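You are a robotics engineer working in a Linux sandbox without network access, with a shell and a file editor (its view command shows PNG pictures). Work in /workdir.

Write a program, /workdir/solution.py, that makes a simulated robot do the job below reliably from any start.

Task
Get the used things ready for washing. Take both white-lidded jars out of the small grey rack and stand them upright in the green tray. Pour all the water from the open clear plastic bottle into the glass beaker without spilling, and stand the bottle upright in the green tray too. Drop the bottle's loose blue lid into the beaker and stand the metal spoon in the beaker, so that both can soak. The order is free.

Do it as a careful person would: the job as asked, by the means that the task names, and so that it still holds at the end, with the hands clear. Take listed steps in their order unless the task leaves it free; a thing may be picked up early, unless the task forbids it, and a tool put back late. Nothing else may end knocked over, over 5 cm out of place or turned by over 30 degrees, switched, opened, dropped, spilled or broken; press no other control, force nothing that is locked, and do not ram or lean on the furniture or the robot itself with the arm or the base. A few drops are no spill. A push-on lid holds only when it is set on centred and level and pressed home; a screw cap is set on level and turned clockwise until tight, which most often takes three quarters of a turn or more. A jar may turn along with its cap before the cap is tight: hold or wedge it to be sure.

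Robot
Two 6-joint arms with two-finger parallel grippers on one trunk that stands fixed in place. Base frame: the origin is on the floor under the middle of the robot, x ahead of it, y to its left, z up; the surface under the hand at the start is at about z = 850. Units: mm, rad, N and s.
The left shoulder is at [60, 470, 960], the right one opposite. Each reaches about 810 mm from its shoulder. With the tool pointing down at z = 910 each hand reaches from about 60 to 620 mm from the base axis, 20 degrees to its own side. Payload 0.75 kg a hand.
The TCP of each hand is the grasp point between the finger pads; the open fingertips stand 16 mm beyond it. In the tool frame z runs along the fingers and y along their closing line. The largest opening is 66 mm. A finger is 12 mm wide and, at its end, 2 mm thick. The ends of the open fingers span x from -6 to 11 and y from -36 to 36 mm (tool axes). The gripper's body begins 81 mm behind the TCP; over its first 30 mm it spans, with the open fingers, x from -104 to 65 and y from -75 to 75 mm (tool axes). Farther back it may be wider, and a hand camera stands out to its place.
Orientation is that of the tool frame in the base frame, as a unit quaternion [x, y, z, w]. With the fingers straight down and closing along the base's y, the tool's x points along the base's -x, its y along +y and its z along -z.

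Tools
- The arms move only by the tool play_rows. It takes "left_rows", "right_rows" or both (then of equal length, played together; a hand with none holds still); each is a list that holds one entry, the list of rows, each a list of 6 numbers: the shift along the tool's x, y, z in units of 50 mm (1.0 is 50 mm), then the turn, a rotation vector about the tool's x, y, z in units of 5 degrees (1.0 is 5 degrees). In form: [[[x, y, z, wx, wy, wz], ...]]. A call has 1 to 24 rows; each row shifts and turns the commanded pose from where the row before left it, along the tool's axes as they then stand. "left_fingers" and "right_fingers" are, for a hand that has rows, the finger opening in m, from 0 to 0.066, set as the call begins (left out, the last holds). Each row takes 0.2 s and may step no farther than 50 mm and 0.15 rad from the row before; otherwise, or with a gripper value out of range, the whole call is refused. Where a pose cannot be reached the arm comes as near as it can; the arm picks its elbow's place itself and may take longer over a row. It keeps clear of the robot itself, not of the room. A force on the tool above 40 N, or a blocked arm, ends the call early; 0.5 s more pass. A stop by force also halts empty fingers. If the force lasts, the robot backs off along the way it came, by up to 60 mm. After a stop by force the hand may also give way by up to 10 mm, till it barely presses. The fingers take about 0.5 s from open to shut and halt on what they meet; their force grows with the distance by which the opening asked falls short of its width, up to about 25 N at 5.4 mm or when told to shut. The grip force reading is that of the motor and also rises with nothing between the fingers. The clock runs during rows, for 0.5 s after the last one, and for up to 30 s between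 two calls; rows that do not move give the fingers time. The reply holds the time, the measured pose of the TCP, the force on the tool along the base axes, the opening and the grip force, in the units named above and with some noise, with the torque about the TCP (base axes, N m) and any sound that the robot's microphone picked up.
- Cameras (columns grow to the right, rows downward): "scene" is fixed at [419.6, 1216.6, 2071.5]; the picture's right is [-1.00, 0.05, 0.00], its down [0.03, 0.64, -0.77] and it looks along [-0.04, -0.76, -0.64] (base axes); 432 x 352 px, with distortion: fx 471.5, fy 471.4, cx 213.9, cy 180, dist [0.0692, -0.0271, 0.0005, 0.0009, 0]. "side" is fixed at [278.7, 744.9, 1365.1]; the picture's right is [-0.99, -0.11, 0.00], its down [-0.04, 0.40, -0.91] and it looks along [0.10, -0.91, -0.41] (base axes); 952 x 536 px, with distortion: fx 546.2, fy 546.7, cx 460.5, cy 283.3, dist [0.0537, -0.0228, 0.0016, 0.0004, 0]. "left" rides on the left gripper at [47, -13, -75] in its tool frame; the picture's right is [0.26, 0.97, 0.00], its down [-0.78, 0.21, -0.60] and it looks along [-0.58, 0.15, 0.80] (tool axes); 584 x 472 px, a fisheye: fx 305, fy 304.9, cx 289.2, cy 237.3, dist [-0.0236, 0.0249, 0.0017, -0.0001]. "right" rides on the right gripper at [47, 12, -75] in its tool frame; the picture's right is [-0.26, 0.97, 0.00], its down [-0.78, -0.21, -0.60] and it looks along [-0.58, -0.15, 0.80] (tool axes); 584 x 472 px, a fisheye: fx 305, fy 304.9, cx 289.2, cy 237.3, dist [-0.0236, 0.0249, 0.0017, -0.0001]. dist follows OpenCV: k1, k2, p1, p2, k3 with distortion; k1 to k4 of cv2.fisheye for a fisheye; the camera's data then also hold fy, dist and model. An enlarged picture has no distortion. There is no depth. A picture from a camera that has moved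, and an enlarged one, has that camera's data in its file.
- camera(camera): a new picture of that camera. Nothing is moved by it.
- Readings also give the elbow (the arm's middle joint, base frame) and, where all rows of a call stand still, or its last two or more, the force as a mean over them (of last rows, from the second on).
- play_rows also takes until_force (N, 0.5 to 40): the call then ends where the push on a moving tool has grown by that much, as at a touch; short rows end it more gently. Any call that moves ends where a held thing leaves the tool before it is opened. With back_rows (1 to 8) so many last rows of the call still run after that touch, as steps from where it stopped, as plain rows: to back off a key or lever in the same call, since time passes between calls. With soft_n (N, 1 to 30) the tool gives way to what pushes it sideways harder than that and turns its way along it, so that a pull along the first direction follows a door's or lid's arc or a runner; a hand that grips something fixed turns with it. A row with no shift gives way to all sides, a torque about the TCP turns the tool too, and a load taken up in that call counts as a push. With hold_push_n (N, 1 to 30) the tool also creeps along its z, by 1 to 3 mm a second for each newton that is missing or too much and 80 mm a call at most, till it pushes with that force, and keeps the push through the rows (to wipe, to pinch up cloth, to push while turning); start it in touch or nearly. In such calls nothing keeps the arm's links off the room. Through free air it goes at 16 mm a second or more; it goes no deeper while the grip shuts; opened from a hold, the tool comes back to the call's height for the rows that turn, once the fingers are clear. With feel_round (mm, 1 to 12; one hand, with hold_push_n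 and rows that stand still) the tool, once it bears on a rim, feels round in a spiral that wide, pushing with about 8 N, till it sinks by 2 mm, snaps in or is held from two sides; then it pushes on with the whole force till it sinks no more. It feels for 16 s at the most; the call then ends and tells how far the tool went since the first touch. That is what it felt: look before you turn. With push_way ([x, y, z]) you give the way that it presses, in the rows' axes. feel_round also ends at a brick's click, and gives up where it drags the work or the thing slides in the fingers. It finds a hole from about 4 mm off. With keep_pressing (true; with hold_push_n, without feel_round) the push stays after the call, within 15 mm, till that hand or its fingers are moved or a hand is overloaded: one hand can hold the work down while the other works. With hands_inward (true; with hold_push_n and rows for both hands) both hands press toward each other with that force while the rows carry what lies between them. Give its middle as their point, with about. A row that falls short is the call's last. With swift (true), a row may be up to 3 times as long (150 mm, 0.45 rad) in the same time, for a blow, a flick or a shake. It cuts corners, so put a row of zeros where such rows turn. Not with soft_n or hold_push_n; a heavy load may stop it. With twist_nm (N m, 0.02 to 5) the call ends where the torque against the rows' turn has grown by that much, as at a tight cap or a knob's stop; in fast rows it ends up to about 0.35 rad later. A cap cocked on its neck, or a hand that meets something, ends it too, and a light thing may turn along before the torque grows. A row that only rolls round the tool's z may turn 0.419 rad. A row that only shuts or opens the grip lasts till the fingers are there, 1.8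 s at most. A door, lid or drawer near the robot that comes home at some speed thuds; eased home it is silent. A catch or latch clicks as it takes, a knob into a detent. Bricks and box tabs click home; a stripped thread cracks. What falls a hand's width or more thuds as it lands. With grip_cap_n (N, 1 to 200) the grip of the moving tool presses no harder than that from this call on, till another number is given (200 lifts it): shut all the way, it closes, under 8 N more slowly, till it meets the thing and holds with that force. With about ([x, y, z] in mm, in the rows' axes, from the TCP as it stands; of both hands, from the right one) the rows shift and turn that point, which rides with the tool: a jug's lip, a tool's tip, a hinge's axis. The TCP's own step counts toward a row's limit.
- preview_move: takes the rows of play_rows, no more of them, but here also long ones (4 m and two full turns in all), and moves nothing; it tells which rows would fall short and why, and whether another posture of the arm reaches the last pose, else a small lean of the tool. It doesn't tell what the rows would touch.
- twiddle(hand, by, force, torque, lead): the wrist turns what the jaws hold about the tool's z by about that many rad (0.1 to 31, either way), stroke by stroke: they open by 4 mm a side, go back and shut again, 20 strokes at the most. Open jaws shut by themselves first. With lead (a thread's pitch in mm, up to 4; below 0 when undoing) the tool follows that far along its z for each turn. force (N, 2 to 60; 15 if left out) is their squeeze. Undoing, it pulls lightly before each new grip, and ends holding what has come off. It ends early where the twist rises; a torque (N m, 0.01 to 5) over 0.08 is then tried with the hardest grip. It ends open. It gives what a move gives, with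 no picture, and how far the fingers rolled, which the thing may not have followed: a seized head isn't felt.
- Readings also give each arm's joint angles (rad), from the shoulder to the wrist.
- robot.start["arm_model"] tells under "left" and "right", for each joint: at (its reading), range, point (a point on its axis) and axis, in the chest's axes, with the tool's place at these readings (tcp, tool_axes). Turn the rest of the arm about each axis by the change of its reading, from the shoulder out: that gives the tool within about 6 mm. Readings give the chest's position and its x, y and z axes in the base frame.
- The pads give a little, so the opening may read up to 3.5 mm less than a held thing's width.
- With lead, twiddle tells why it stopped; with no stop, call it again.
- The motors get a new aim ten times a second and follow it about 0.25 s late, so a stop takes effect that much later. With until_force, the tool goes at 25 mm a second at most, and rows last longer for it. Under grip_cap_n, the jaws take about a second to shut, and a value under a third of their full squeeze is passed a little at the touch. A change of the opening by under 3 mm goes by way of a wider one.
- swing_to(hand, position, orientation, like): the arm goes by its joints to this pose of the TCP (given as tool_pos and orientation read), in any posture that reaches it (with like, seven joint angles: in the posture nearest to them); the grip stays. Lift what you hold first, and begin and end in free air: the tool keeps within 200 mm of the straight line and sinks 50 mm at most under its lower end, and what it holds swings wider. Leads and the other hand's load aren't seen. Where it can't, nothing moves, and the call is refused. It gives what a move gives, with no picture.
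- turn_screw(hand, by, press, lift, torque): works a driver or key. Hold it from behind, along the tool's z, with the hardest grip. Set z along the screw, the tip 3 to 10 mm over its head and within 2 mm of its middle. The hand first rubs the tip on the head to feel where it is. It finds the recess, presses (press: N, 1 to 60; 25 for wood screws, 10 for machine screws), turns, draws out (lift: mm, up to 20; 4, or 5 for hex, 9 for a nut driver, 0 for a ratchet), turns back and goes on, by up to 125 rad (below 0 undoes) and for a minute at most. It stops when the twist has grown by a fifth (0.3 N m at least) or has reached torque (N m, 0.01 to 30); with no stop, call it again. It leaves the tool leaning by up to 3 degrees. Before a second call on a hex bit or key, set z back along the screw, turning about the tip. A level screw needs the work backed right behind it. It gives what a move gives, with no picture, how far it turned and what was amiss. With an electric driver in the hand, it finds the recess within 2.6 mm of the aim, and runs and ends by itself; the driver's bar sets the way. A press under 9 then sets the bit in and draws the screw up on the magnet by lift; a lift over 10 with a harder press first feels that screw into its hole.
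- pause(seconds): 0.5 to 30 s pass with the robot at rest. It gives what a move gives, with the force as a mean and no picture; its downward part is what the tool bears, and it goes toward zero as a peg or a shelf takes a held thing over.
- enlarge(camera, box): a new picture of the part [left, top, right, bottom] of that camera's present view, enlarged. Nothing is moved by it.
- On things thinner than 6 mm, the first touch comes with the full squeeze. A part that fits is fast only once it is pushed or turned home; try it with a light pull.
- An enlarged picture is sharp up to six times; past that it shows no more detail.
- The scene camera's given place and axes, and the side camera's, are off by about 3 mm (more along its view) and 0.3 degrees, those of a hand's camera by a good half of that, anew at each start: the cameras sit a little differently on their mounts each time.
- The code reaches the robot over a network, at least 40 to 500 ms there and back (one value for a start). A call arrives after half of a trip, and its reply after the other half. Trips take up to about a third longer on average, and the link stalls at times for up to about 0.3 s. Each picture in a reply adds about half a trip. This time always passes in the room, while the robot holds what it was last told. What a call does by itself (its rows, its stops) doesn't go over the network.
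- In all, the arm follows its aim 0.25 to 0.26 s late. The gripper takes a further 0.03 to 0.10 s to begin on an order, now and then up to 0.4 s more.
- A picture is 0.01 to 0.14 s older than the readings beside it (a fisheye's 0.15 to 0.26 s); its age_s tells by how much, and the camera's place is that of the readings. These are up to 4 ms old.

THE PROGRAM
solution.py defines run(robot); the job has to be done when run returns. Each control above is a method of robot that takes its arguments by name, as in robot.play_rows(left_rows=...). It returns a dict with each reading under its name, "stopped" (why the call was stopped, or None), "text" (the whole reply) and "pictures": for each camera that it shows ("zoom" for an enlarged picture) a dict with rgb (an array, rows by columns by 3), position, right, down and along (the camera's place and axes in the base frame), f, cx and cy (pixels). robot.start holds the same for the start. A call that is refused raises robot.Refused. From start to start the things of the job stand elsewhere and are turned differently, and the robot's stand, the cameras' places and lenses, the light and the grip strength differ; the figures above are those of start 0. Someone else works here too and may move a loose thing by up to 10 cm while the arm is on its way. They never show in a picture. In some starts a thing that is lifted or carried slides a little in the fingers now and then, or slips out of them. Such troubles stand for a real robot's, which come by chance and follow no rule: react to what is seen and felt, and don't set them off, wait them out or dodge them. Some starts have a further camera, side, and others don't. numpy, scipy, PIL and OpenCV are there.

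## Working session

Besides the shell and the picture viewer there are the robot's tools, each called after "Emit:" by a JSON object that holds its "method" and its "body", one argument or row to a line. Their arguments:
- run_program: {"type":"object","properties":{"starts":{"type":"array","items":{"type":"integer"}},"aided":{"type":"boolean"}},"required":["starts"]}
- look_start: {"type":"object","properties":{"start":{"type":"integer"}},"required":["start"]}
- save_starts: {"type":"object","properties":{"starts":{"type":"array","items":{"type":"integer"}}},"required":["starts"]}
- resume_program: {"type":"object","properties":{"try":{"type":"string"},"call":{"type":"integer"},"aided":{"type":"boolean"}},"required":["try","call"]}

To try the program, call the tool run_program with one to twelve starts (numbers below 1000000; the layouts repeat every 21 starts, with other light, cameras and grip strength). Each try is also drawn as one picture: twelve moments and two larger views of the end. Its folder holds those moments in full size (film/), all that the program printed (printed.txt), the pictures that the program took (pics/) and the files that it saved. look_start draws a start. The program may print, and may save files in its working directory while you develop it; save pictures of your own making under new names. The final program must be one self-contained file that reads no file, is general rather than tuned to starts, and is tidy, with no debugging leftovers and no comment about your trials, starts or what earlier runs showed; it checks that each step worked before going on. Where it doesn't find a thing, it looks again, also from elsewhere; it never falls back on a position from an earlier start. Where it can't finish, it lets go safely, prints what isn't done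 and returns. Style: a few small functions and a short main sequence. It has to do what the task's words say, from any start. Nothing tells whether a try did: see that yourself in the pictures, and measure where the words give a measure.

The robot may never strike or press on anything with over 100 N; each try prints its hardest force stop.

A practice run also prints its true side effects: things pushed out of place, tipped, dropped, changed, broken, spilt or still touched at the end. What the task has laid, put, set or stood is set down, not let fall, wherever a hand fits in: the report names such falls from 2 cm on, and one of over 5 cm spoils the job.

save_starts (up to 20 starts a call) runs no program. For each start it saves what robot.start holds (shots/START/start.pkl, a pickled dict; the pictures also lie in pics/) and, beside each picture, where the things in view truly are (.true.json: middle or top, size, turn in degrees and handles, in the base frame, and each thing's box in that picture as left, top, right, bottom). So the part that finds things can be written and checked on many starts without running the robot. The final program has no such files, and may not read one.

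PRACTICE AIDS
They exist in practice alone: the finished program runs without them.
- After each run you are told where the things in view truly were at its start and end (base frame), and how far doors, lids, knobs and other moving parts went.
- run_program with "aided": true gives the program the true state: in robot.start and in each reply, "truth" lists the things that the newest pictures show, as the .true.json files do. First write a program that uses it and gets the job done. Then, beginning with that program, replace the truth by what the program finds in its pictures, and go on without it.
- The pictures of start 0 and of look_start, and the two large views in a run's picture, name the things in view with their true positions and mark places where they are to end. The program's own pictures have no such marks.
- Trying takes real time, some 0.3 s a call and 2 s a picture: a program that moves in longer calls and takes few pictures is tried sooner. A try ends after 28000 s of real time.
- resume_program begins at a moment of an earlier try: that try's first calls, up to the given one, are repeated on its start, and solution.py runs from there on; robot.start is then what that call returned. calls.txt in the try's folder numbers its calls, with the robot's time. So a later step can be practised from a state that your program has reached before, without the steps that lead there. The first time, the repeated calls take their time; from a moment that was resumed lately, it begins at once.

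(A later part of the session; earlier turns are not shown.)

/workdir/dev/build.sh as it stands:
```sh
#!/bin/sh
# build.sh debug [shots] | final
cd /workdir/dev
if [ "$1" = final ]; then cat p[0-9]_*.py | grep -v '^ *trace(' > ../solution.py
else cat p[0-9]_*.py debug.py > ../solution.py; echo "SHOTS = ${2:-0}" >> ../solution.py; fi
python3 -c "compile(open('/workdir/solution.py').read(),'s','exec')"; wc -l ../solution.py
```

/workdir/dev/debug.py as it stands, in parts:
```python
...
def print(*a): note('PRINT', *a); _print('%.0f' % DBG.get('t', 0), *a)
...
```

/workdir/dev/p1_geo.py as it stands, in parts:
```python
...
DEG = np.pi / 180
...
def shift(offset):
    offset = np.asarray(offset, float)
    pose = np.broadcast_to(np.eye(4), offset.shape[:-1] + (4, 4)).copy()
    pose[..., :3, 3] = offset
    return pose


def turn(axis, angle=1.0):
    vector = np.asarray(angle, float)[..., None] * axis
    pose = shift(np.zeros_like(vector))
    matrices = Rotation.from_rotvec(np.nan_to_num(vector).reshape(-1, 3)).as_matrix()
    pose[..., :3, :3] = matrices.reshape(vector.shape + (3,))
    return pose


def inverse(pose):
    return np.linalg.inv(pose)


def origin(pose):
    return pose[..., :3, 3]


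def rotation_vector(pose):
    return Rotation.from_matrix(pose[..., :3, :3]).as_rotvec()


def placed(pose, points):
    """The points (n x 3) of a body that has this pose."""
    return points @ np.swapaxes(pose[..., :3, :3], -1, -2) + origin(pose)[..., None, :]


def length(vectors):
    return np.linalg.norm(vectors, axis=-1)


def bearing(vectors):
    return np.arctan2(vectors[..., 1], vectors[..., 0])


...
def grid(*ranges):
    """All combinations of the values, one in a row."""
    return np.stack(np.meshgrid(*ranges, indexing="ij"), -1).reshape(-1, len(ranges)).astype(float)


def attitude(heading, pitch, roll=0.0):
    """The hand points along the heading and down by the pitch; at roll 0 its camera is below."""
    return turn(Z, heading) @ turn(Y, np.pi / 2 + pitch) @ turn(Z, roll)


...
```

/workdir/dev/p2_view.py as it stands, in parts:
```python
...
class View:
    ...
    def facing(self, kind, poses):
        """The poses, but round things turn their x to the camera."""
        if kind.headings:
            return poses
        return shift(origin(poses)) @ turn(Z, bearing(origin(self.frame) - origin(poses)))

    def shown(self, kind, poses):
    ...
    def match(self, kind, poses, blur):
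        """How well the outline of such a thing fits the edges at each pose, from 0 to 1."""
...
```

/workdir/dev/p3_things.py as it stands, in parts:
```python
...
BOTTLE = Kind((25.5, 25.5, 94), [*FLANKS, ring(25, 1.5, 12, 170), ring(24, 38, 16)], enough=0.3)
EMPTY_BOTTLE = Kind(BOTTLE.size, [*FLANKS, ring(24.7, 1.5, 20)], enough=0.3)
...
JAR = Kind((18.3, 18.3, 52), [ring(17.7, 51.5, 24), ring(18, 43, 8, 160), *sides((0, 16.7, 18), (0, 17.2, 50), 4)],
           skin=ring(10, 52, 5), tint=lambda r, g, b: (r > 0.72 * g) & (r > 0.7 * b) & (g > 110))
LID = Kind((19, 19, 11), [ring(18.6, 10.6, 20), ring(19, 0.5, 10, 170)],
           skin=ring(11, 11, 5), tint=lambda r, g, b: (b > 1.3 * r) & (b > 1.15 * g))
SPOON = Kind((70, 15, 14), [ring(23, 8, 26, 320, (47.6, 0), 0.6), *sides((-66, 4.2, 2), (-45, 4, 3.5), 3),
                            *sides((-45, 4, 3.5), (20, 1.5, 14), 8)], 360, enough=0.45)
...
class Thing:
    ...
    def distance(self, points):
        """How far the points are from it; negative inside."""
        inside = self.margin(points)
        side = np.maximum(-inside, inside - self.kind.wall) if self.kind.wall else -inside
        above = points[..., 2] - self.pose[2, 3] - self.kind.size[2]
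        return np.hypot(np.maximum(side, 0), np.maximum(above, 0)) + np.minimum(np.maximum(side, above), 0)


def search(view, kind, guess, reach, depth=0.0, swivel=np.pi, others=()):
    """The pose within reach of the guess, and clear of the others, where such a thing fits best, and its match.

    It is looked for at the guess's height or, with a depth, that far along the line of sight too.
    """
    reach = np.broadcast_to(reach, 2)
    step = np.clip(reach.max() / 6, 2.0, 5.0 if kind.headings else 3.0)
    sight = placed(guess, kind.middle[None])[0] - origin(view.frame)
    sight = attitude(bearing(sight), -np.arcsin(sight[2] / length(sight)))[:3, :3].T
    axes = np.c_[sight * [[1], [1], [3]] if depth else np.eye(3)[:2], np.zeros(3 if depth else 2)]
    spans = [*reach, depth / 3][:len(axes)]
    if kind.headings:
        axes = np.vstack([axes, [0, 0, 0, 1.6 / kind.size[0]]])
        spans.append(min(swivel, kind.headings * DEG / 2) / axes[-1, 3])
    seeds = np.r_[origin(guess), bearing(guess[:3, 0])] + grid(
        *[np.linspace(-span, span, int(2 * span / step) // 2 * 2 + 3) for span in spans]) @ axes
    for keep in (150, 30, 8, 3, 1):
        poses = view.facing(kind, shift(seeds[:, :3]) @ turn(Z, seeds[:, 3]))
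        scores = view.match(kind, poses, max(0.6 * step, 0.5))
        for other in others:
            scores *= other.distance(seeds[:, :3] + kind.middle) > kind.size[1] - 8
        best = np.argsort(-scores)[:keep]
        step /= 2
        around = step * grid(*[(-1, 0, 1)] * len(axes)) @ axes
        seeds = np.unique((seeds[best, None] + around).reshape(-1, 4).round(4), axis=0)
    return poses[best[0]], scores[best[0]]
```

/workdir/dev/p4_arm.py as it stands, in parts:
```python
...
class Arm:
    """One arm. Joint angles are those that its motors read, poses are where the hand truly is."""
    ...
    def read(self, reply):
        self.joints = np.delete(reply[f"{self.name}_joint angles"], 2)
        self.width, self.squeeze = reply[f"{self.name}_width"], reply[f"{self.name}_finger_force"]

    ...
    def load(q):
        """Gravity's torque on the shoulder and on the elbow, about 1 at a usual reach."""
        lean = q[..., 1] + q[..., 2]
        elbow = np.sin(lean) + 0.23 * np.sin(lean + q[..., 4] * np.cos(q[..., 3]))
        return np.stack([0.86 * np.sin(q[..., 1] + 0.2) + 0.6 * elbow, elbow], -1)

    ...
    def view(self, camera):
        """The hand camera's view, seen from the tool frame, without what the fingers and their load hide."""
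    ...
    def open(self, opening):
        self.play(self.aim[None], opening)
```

View /workdir/dev/o1.png

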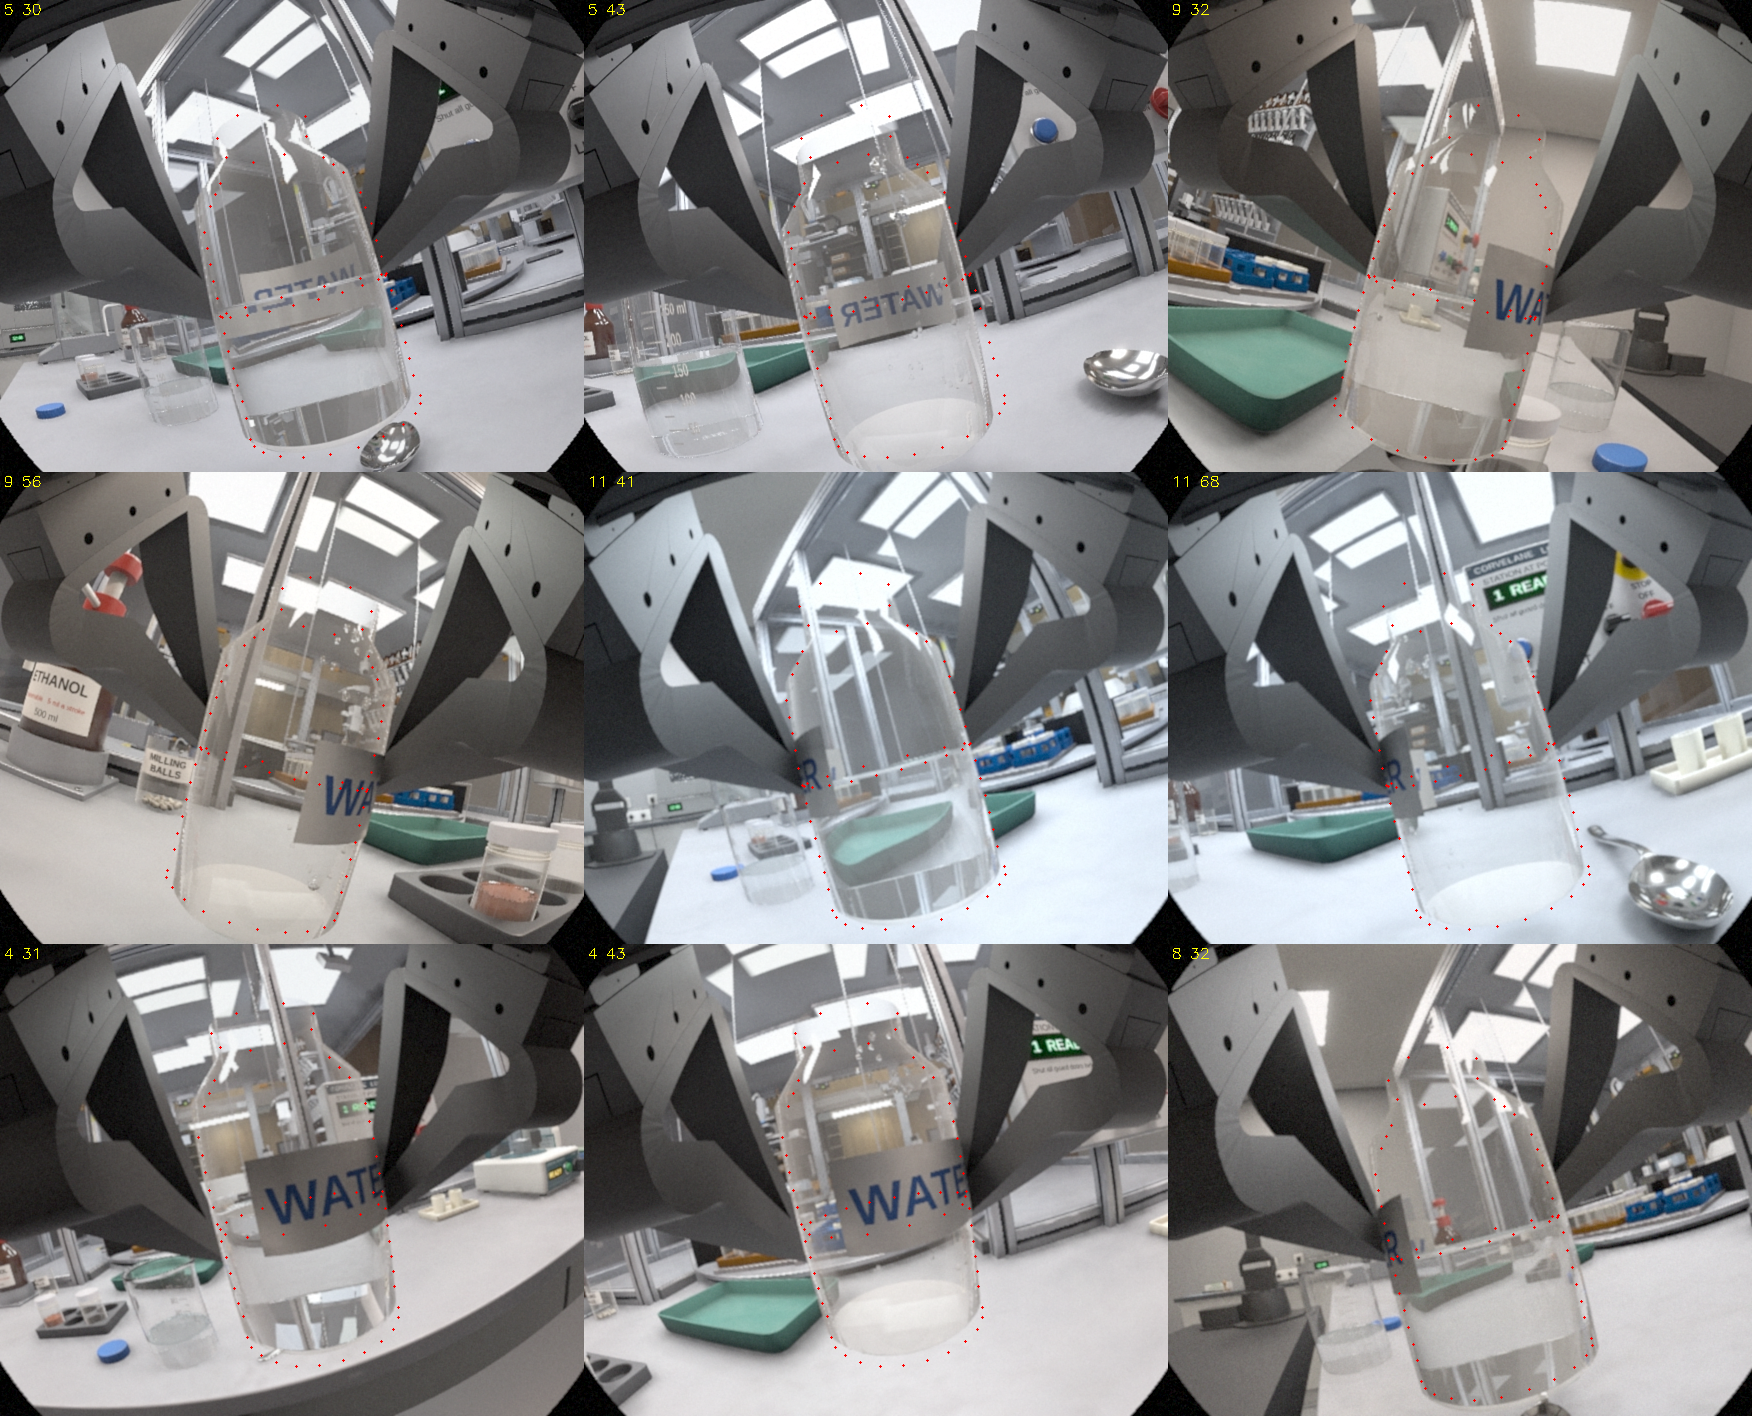

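View /workdir/dev/out.png

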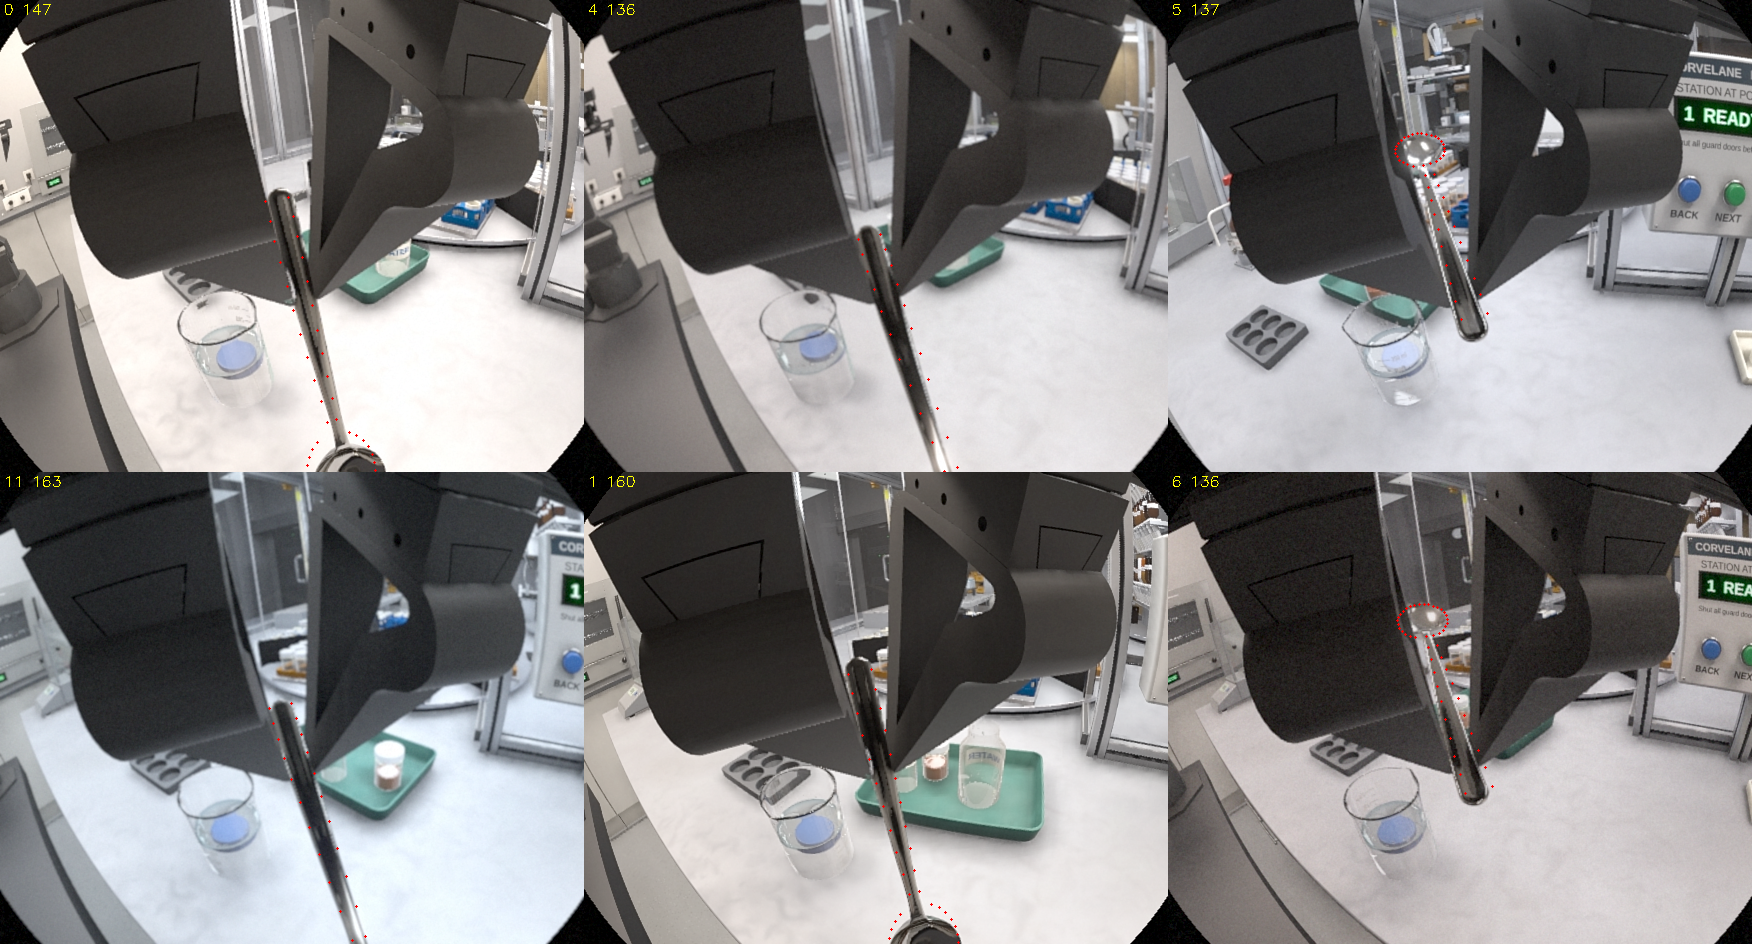

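```bash
cd /workdir/dev; git init -q . 2>/dev/null; git add p*.py debug.py build.sh; git commit -qm v1 2>&1 | tail -1; cat > ed.py <<'E'
def sub(f,a,b,n=1):
    s=open(f).read(); assert s.count(a)==n,(f,a,s.count(a)); open(f,'w').write(s.replace(a,b))
def between(f,a,b,new):
    s=open(f).read(); i=s.index(a); j=s.index(b,i) if b else len(s); open(f,'w').write(s[:i]+new+s[j:])
E
python3 - <<'E'
from ed import *
between('p3_things.py','def search(',None,'''def fit(view, kind, poses_at, spans, step, weigh=None):
    """The best pose and its match, coarse to fine. poses_at makes poses of values within the spans (mm)."""
    values = grid(*[np.linspace(-span, span, int(np.ceil(span / step)) * 2 + 1) for span in spans])
    around = grid(*[(-1, 0, 1) if span else [0] for span in spans])
    for keep in (150, 30, 8, 3, 1):
        poses = poses_at(values)
        scores = view.match(kind, view.facing(kind, poses), max(0.6 * step, 0.5))
        best = np.argsort(-scores * (weigh(values, poses) if weigh else 1))[:keep]
        step /= 2
        values = np.unique((values[best, None] + step * around).reshape(-1, len(spans)).round(4), axis=0)
    return poses[best[0]], scores[best[0]]


def search(view, kind, guess, reach, depth=0.0, swivel=np.pi, others=()):
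    """The pose within reach of the guess, and clear of the others, where such a thing fits best, and its match.

    It is looked for at the guess's height or, with a depth, that far along the line of sight too.
    """
    sight = origin(guess - view.frame) + kind.middle
    axes = attitude(bearing(sight), -np.arcsin(sight[2] / length(sight)))[:3, :3].T * [[1], [1], [3]] if depth else np.eye(3)
    lever = kind.size[0] / 1.6

    def clear(_, poses):
        return np.prod([other.distance(origin(poses) + kind.middle) > kind.size[1] - 8 for other in others], 0)

    return fit(view, kind, lambda v: shift(v[:, :3] @ axes) @ guess @ turn(Z, v[:, 3] / lever),
               [*np.broadcast_to(reach, 2), depth / 3, min(swivel, kind.headings * DEG / 2) * lever],
               np.clip(np.max(reach) / 6, 2.0, 5.0 if kind.headings else 3.0), clear)


''')
sub('p2_view.py','''        return shift(origin(poses)) @ turn(Z, bearing(origin(self.frame) - origin(poses)))
''','''        return poses @ turn(Z, bearing((origin(self.frame - poses)[..., None, :] @ poses[..., :3, :3])[..., 0, :]))
''')
E
cat > t6.py <<'E'
# in-hand fit against truth
import sys,pickle,cv2,numpy as np,glob
from tv import *
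TN = {'lid': ['water bottle lid'], 'bottle': ['rinse water bottle'], 'spoon': ['powder spoon'],'first jar': ['slurry jar', 'sample jar'], 'second jar': ['slurry jar', 'sample jar']}
class R: pass
for run in sorted(glob.glob('/workdir/runs/01[0-9]*')):
    L=pickle.load(open(run+'/log.pkl','rb')); R.start=L['start']; poured=False
    for e in L['events']:
        if e[0]=='pour': poured=True
        if e[0]=='look' and e[5] and sys.argv[1] in e[5]:
            rep=L['calls'][e[1]-1][2]; cam=list(rep['pictures'].values())[0]
            arm=Arm(R,e[2]); arm.read(L['calls'][e[1]-2][2]); v=arm.view(cam)
            kind={'bottle':EMPTY_BOTTLE if poured else BOTTLE,'spoon':SPOON,'lid':LID}.get(e[5],JAR)
            P0=inverse(e[6]); t0=time.time()
            at=lambda u: shift(u*[1,0,1])@turn(Y,u[:,1]/60)@P0
            P,sc=fit(v,kind,at,(16,20,16),2.0,lambda u,_: 1-length(u)/150)
            P1,sc1=fit(v,kind,at,(2,2,2),1.0)
            H=e[3]@inverse(arm.mount)
            tr={t['name']:t for t in rep['truth'] if t.get('centre',t.get('top'))[0]<720}
            offs=[np.array(tr[a].get('centre',tr[a].get('top')))[:2]-origin(e[4][b])[:2] for a,b in (('jar tray','tray'),('lab beaker','beaker')) if a in tr and e[4][b] is not None]
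            mid=np.array([[0,0,{'spoon':7,'lid':5.5,'bottle':47}.get(e[5],24)]])
            xs=[tr[n] for n in TN[e[5]] if n in tr]
            d=None
            if xs and offs:
                x=min(xs,key=lambda x:length(x['centre']-origin(H))); c=placed(inverse(H),(x['centre']-np.r_[np.mean(offs,0),0])[None])[0]; d=c-placed(P0,mid)[0]
                tl=[np.arccos((H@Q)[2,2])/DEG for Q in (P0,P)]
            print(run[-11:],e[1],e[5],'%.2f %.2f'%(sc1,sc),'fit',(placed(P,mid)-placed(P0,mid))[0][[0,2]],'rot %.1f'%(rotation_vector(P@inverse(P0))[1]/DEG),'true',None if d is None else (d[[0,2]],'tilt nom %.0f fit %.0f true %d'%(*tl,x['tilt'])),'roll',e[6][2,0]<0,'%.1fs'%(time.time()-t0))
E
python3 t6.py bottle; python3 t6.py spoon; python3 t6.py jar; python3 t6.py lid
```

```text
bash: line 79: git: command not found
010_start10 30 bottle 0.40 0.51 fit [-5.1  0.1] rot -4.4 true (array([-3.4, -0.5]), 'tilt nom 5 fit 0 true 4') roll True 0.1s
010_start10 44 bottle 0.42 0.42 fit [-2.   0.9] rot -0.6 true (array([-3.2,  0.8]), 'tilt nom 5 fit 4 true 2') roll True 0.1s
010_start11 41 bottle 0.46 0.46 fit [-2.3  0.8] rot -0.1 true (array([-1. ,  2.9]), 'tilt nom 5 fit 5 true 4') roll True 0.1s
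010_start11 68 bottle 0.33 0.34 fit [-0.6  3.4] rot 2.3 true (array([1.3, 2.7]), 'tilt nom 5 fit 8 true 4') roll True 0.1s
/010_start4 31 bottle 0.25 0.33 fit [-4.1 -3.4] rot -0.0 true (array([-4.6, -0.5]), 'tilt nom 2 fit 2 true 2') roll True 0.2s
/010_start4 43 bottle 0.47 0.46 fit [-3. -0.] rot 1.6 true (array([-3.9,  0.1]), 'tilt nom 3 fit 2 true 3') roll True 0.1s
/010_start5 30 bottle 0.43 0.44 fit [-2.9  1.7] rot -3.7 true (array([-2.8,  0.7]), 'tilt nom 5 fit 1 true 4') roll True 0.2s
/010_start5 43 bottle 0.25 0.37 fit [7.5 6.8] rot -7.9 true (array([4.5, 4. ]), 'tilt nom 5 fit 3 true 2') roll True 0.1s
/010_start6 29 bottle 0.44 0.44 fit [-2.2  0.3] rot -3.1 true (array([-1.8, -2.3]), 'tilt nom 3 fit 6 true 3') roll True 0.1s
/010_start6 41 bottle 0.34 0.35 fit [-3.1  2.7] rot 4.4 true (array([-1.1, -0.7]), 'tilt nom 3 fit 1 true 1') roll True 0.1s
/010_start7 33 bottle 0.34 0.34 fit [-0.3  0.7] rot 2.4 true (array([0.6, 0.6]), 'tilt nom 3 fit 0 true 3') roll True 0.1s
/010_start7 45 bottle 0.37 0.37 fit [1.4 1. ] rot 2.1 true (array([ 0.3, -0.6]), 'tilt nom 3 fit 1 true 3') roll True 0.1s
/010_start8 32 bottle 0.41 0.41 fit [ 1.9 -0.2] rot -2.7 true (array([ 1.3, -2.9]), 'tilt nom 5 fit 2 true 5') roll True 0.2s
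/010_start8 46 bottle 0.32 0.37 fit [ 3.6 -4.1] rot 2.5 true (array([ 3.2, -8.4]), 'tilt nom 5 fit 7 true 5') roll True 0.1s
/010_start9 32 bottle 0.28 0.29 fit [2.4 9.6] rot -2.4 true (array([ 0.1, -2.1]), 'tilt nom 5 fit 3 true 1') roll True 0.1s
/010_start9 56 bottle 0.34 0.43 fit [ 7.5 -0.2] rot -11.9 true (array([ 3.4, -1.9]), 'tilt nom 5 fit 7 true 4') roll True 0.1s
010_start10 136 spoon 0.08 0.10 fit [21.7 12.5] rot 18.9 true (array([-1.3,  3.4]), 'tilt nom 17 fit 2 true 17') roll True 0.1s
010_start11 163 spoon 0.34 0.34 fit [-3.4  3.5] rot -1.1 true (array([3.6, 2.4]), 'tilt nom 29 fit 30 true 29') roll False 0.1s
/010_start4 136 spoon 0.18 0.35 fit [ 2.6 11.8] rot -6.7 true (array([2.6, 0.3]), 'tilt nom 29 fit 36 true 29') roll False 0.1s
/010_start5 137 spoon 0.08 0.16 fit [ 2.2 14.8] rot 1.9 true (array([0.3, 2.5]), 'tilt nom 17 fit 15 true 16') roll True 0.1s
/010_start6 136 spoon 0.03 0.13 fit [-3.4 24.1] rot 9.8 true (array([-0.9,  1. ]), 'tilt nom 17 fit 7 true 18') roll True 0.1s
/010_start7 139 spoon 0.05 0.10 fit [ 7.9 29.2] rot 20.7 true (array([-2.1,  1.9]), 'tilt nom 17 fit 4 true 18') roll True 0.1s
/010_start9 145 spoon 0.03 0.10 fit [ 4.  16.1] rot 2.6 true (array([ 0.1, -1.5]), 'tilt nom 17 fit 14 true 17') roll True 0.1s
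010_start10 74 first jar 0.41 0.54 fit [12.9 10.2] rot 10.9 true (array([ 4. , -3.8]), 'tilt nom 10 fit 20 true 9') roll True 0.1s
010_start10 93 second jar 0.47 0.47 fit [ 3.  -1.7] rot 0.4 true (array([ 3. , -2.1]), 'tilt nom 2 fit 2 true 2') roll True 0.1s
010_start11 87 first jar 0.38 0.38 fit [-2.4  1.6] rot 0.0 true (array([-1., -1.]), 'tilt nom 5 fit 5 true 5') roll True 0.1s
010_start11 108 second jar 0.47 0.67 fit [12.7 10. ] rot 15.8 true (array([1., 0.]), 'tilt nom 3 fit 13 true 3') roll True 0.1s
/010_start4 73 first jar 0.41 0.61 fit [14.6 13.2] rot 14.1 true (array([ 2.2, -2.6]), 'tilt nom 3 fit 11 true 4') roll True 0.1s
/010_start4 93 second jar 0.51 0.51 fit [1.1 1.9] rot -0.5 true (array([1.3, 0.3]), 'tilt nom 3 fit 4 true 3') roll True 0.1s
/010_start5 75 first jar 0.53 0.58 fit [-3.1 -0.8] rot 2.3 true (array([ 0.7, -3.6]), 'tilt nom 3 fit 0 true 3') roll True 0.1s
/010_start5 94 second jar 0.44 0.44 fit [0.4 2.3] rot 0.1 true (array([0.2, 0.6]), 'tilt nom 3 fit 3 true 3') roll True 0.1s
/010_start6 74 first jar 0.51 0.54 fit [-1.4 -0.7] rot 3.5 true (array([ 0.8, -4.1]), 'tilt nom 3 fit 1 true 3') roll True 0.1s
/010_start6 93 second jar 0.39 0.51 fit [-15.4  -1.4] rot 8.7 true (array([2. , 0.7]), 'tilt nom 3 fit 6 true 3') roll True 0.2s
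/010_start7 75 first jar 0.45 0.45 fit [-0.5  2. ] rot -1.0 true (array([-1.2, -0. ]), 'tilt nom 3 fit 4 true 3') roll True 0.1s
/010_start7 99 second jar 0.52 0.52 fit [-2.   2.9] rot -1.3 true (array([-0.1, -0.7]), 'tilt nom 3 fit 4 true 3') roll True 0.1s
/010_start8 76 first jar 0.44 0.44 fit [-0.  -2.4] rot 0.7 true (array([-3.3,  0.1]), 'tilt nom 3 fit 2 true 3') roll True 0.1s
/010_start8 95 second jar 0.47 0.47 fit [ 1.5 -1.9] rot 0.7 true (array([-2.6,  1.9]), 'tilt nom 4 fit 3 true 4') roll True 0.1s
/010_start9 75 first jar 0.41 0.41 fit [-0.1  1.2] rot -0.7 true (array([ 2. , -2.1]), 'tilt nom 5 fit 6 true 5') roll True 0.1s
/010_start9 94 second jar 0.39 0.39 fit [-2.   2.3] rot -0.8 true (array([-0.2, -1.2]), 'tilt nom 5 fit 6 true 5') roll True 0.1s
010_start10 117 lid 0.76 0.76 fit [-0.2  0.4] rot 1.2 true (array([-0. ,  1.4]), 'tilt nom 0 fit 2 true 1') roll True 0.1s
010_start11 128 lid 0.72 0.72 fit [-0.1  2.5] rot 2.1 true (array([2.1, 1.3]), 'tilt nom 5 fit 3 true 5') roll True 0.1s
/010_start4 113 lid 0.79 0.79 fit [1.1 2.7] rot -1.4 true (array([ 2.9, -1.2]), 'tilt nom 1 fit 1 true 1') roll True 0.1s
/010_start5 118 lid 0.64 0.68 fit [-3.4  5.1] rot -1.1 true (array([-2.8,  4.4]), 'tilt nom 1 fit 0 true 1') roll True 0.1s
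/010_start6 113 lid 0.64 0.65 fit [ 2.1 -3.4] rot 1.3 true (array([ 2.4, -3.6]), 'tilt nom 1 fit 3 true 1') roll True 0.1s
/010_start7 120 lid 0.77 0.77 fit [-0.4  1.6] rot -1.1 true (array([-0.8,  0. ]), 'tilt nom 2 fit 3 true 2') roll True 0.1s
/010_start8 115 lid 0.52 0.52 fit [ 1.7 -2.9] rot 1.3 true (array([ 0.6, -2.5]), 'tilt nom 1 fit 2 true 1') roll True 0.1s
/010_start9 114 lid 0.63 0.63 fit [-0.2  2.4] rot 1.0 true (array([ 2.1, -0.9]), 'tilt nom 2 fit 1 true 1') roll True 0.1sbash: git: command not found
```

```bash
cd /workdir/dev && ls && wc -l p*.py && cat p1_geo.py p2_view.py
```

```text
a.txt
arm0.py
b.txt
b0.txt
b5.txt
ba.py
ba0.pkl
ba0.png
ba5.pkl
ba5.png
build.sh
calib_body.py
calls.py
collect.py
debug.py
ed.py
errfit.py
geo.py
held.py
kin.py
looks.py
o1.png
out.png
p1_geo.py
p2_view.py
p3_things.py
p4_arm.py
p5_map.py
p6_moves.py
p7_job.py
pl.sh
shape_body.py
shapes.py
sheet.py
shots.py
spoons.pkl
t1.py
t2.py
t3.py
t4.py
t5.py
t6.py
tr.sh
truth.py
tv.py
   86 p1_geo.py
  119 p2_view.py
  115 p3_things.py
  205 p4_arm.py
  138 p5_map.py
  123 p6_moves.py
  300 p7_job.py
 1086 total
"""Get the used things ready for washing.

The things are found by matching their outlines in the pictures. Each arm is calibrated against
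them with its hand camera, and every grasp, pour and set-down is chosen from many candidates by
reach and clearance. Units: mm and rad, in the base frame; poses are 4 x 4 matrices.
"""
from itertools import combinations, product

import cv2
import numpy as np
from scipy.optimize import least_squares
from scipy.spatial.transform import Rotation

X, Y, Z = np.eye(3)
DEG = np.pi / 180
BENCH = 850.0
WORK_AREA = np.array([[235.0, -520.0], [690.0, 380.0]])


class Failed(Exception):
    """A step did not work."""


# ---------------------------------------------------------------------------------- geometry

def shift(offset):
    offset = np.asarray(offset, float)
    pose = np.broadcast_to(np.eye(4), offset.shape[:-1] + (4, 4)).copy()
    pose[..., :3, 3] = offset
    return pose


def turn(axis, angle=1.0):
    vector = np.asarray(angle, float)[..., None] * axis
    pose = shift(np.zeros_like(vector))
    matrices = Rotation.from_rotvec(np.nan_to_num(vector).reshape(-1, 3)).as_matrix()
    pose[..., :3, :3] = matrices.reshape(vector.shape + (3,))
    return pose


def inverse(pose):
    return np.linalg.inv(pose)


def origin(pose):
    return pose[..., :3, 3]


def rotation_vector(pose):
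    return Rotation.from_matrix(pose[..., :3, :3]).as_rotvec()


def placed(pose, points):
    """The points (n x 3) of a body that has this pose."""
    return points @ np.swapaxes(pose[..., :3, :3], -1, -2) + origin(pose)[..., None, :]


def length(vectors):
    return np.linalg.norm(vectors, axis=-1)


def bearing(vectors):
    return np.arctan2(vectors[..., 1], vectors[..., 0])


def wrap(angle):
    return (angle + np.pi) % (2 * np.pi) - np.pi


def grid(*ranges):
    """All combinations of the values, one in a row."""
    return np.stack(np.meshgrid(*ranges, indexing="ij"), -1).reshape(-1, len(ranges)).astype(float)


def attitude(heading, pitch, roll=0.0):
    """The hand points along the heading and down by the pitch; at roll 0 its camera is below."""
    return turn(Z, heading) @ turn(Y, np.pi / 2 + pitch) @ turn(Z, roll)


def straight(start, end, count=12):
    """Poses on the straight way from start to end."""
    part = np.linspace(0, 1, count)
    spin = turn(rotation_vector(end @ inverse(start)), part) @ shift(-origin(start)) @ start
    return shift(origin(start) + np.outer(part, origin(end) - origin(start))) @ spin


# ---------------------------------------------------------------------------------- pictures

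def camera_frame(camera):
    frame = shift(camera["position"])
    frame[:3, :3] = np.array([camera["right"], camera["down"], camera["along"]]).T
    return frame


def to_pixels(camera, points):
    """Where points, given in the camera's own frame, lie in its picture."""
    flat, depth = points[..., :2], points[..., 2]
    radius = np.hypot(flat[..., 0], flat[..., 1]) + 1e-6
    fisheye = camera.get("model") == "fisheye"
    spread = np.arctan2(radius, depth) if fisheye else radius / np.maximum(depth, 1e-3)
    if "dist" in camera:
        k = camera["dist"]
        spread = spread * np.polyval([*(k[3::-1] if fisheye else k[1::-1]), 1], spread * spread)
    return flat * (camera["f"] * spread / radius)[..., None] + [camera["cx"], camera["cy"]]


def sample(image, pixels):
    """The image's values at the pixels (m x n x 2), zero outside."""
    return cv2.remap(image, np.clip(pixels, -9, 9999).astype(np.float32), None, cv2.INTER_LINEAR)


def layers(rgb):
    """Colour, thin edges (cosine and sine of twice their direction) and a layer of ones."""
    smooth = np.log(cv2.GaussianBlur(rgb.astype(np.float32), (0, 0), 1.0) + 40)
    slope = cv2.Sobel(smooth, -1, 1, 0) + 1j * cv2.Sobel(smooth, -1, 0, 1)
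    doubled = (slope ** 2).sum(2)
    energy = np.abs(doubled) + 1e-9
    across = np.sqrt(doubled / energy)
    across, here = np.dstack([across.real, across.imag]), np.dstack(np.indices(energy.shape)[::-1])
    crest = (energy >= sample(energy, here + across)) & (energy > sample(energy, here - across))
    grain = np.percentile(energy[(smooth.mean(2) >= np.median(smooth.mean(2))) & (rgb.min(2) < 250)], 40)
    edges = crest * doubled / (energy + max(12 * grain, 0.004))
    return np.dstack([rgb, edges.real, edges.imag, np.ones(energy.shape)]).astype(np.float32)


class View:
    """A picture, the pose of its camera, and the edges in it."""

    def __init__(self, camera, stack):
        self.camera, self.frame = camera, camera_frame(camera)
        self.colour, self.edges, self.clear = (np.ascontiguousarray(part) for part in np.dsplit(stack, [3, 5]))

    def pixels(self, points):
        return to_pixels(self.camera, placed(inverse(self.frame), points))

    def away(self, pose):
        return length(origin(pose - self.frame))

    def hide(self, points):
        """Leave out the part of the picture that a body with these corners covers."""
        cv2.fillConvexPoly(self.clear, cv2.convexHull(self.pixels(points).clip(-2000, 2000).astype(np.int32)), 0)

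    def facing(self, kind, poses):
        """The poses, but round things turn their x to the camera."""
        if kind.headings:
            return poses
        return poses @ turn(Z, bearing((origin(self.frame - poses)[..., None, :] @ poses[..., :3, :3])[..., 0, :]))

    def shown(self, kind, poses):
        """Which share of a thing is in the clear part of the picture, at each pose."""
        return sample(self.clear, self.pixels(placed(poses, kind.hull)).reshape(-1, len(kind.hull), 2)).mean(1)

    def align(self, things, step, count):
        """Turn the camera so that the things fit best, all together."""
        spins = turn(grid(*[np.arange(-count, count + 1) * step] * 3))
        back = self.frame @ inverse(self.frame @ spins)
        scores = sum(self.match(thing.kind, back @ self.facing(thing.kind, thing.pose),
                                0.7 * step * self.away(thing.pose)) for thing in things)
        self.frame = self.frame @ spins[np.argmax(scores)]

    def match(self, kind, poses, blur):
        """How well the outline of such a thing fits the edges at each pose, from 0 to 1."""
        sigma = max(blur * self.camera["f"] / self.away(poses).mean(), 0.9)
        edges = cv2.GaussianBlur(self.edges, (0, 0), sigma) * (2.5 * sigma)
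        points, ahead = kind.outline
        scores = []
        for part in np.array_split(inverse(self.frame) @ poses, len(poses) // 4000 + 1):
            pixels = to_pixels(self.camera, placed(part, points))
            along = (to_pixels(self.camera, placed(part, ahead)) - pixels) @ [1, 1j]
            fit = -(sample(edges, pixels) @ [1, 1j] * along.conj() / (along + 1e-9)).real
            clear = sample(self.clear, pixels)
            score = (np.clip(fit, -0.5, 1) * clear).mean(1) / np.maximum(clear.mean(1), 0.75)
            if kind.tint:
                pixels = to_pixels(self.camera, placed(part, kind.skin))
                clear = sample(self.clear, pixels)
                tinted = (kind.tint(*np.moveaxis(sample(self.colour, pixels), -1, 0)) * clear).sum(1)
                score *= np.minimum(tinted / (0.6 * clear.sum(1) + 0.5), 1)
            scores.append(score)
        return np.concatenate(scores)


def scene_view(robot, points, detail):
    """The part of the scene camera's view that holds the points, put together from enlargements."""
    camera = robot.start["pictures"]["scene"]
    size = np.array(camera["rgb"].shape[1::-1])
    zoom = np.clip(length(points.mean(0) - camera["position"]) / camera["f"] / detail, 1, 6)
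    pixels = to_pixels(camera, placed(inverse(camera_frame(camera)), points))
    tile = np.round(size / zoom)
    low = np.clip(pixels.min(0) - 4, 0, size - tile)
    high = np.clip(pixels.max(0) + 4 - tile, low, size - tile)
    counts = np.ceil((high - low) / (0.92 * tile)).astype(int) + 1
    corners = grid(*[np.linspace(*span) for span in zip(low, high, counts)]).round()
    parts = [robot.enlarge(camera="scene", box=[int(v) for v in (*corner, *(corner + tile))])["pictures"]["zoom"]
             for corner in corners]
    scales = np.array([parts[0]["f"] / part["f"] for part in parts])
    centres = np.array([[part["cx"], part["cy"]] for part in parts]) * scales[:, None]
    places = centres.max(0) - centres
    width, height = (places.max(0) + size).astype(int)
    stack = np.zeros((height, width, 6), np.float32)
    for part, scale, (left, top) in zip(parts, scales, places):
        moved = cv2.warpAffine(layers(part["rgb"]), np.array([[scale, 0, left], [0, scale, top]]), (width, height))
        stack = np.where(moved[..., 5:] > 0.99, moved, stack)
    return View(dict(parts[0], cx=centres[:, 0].max(), cy=centres[:, 1].max()), stack)
```

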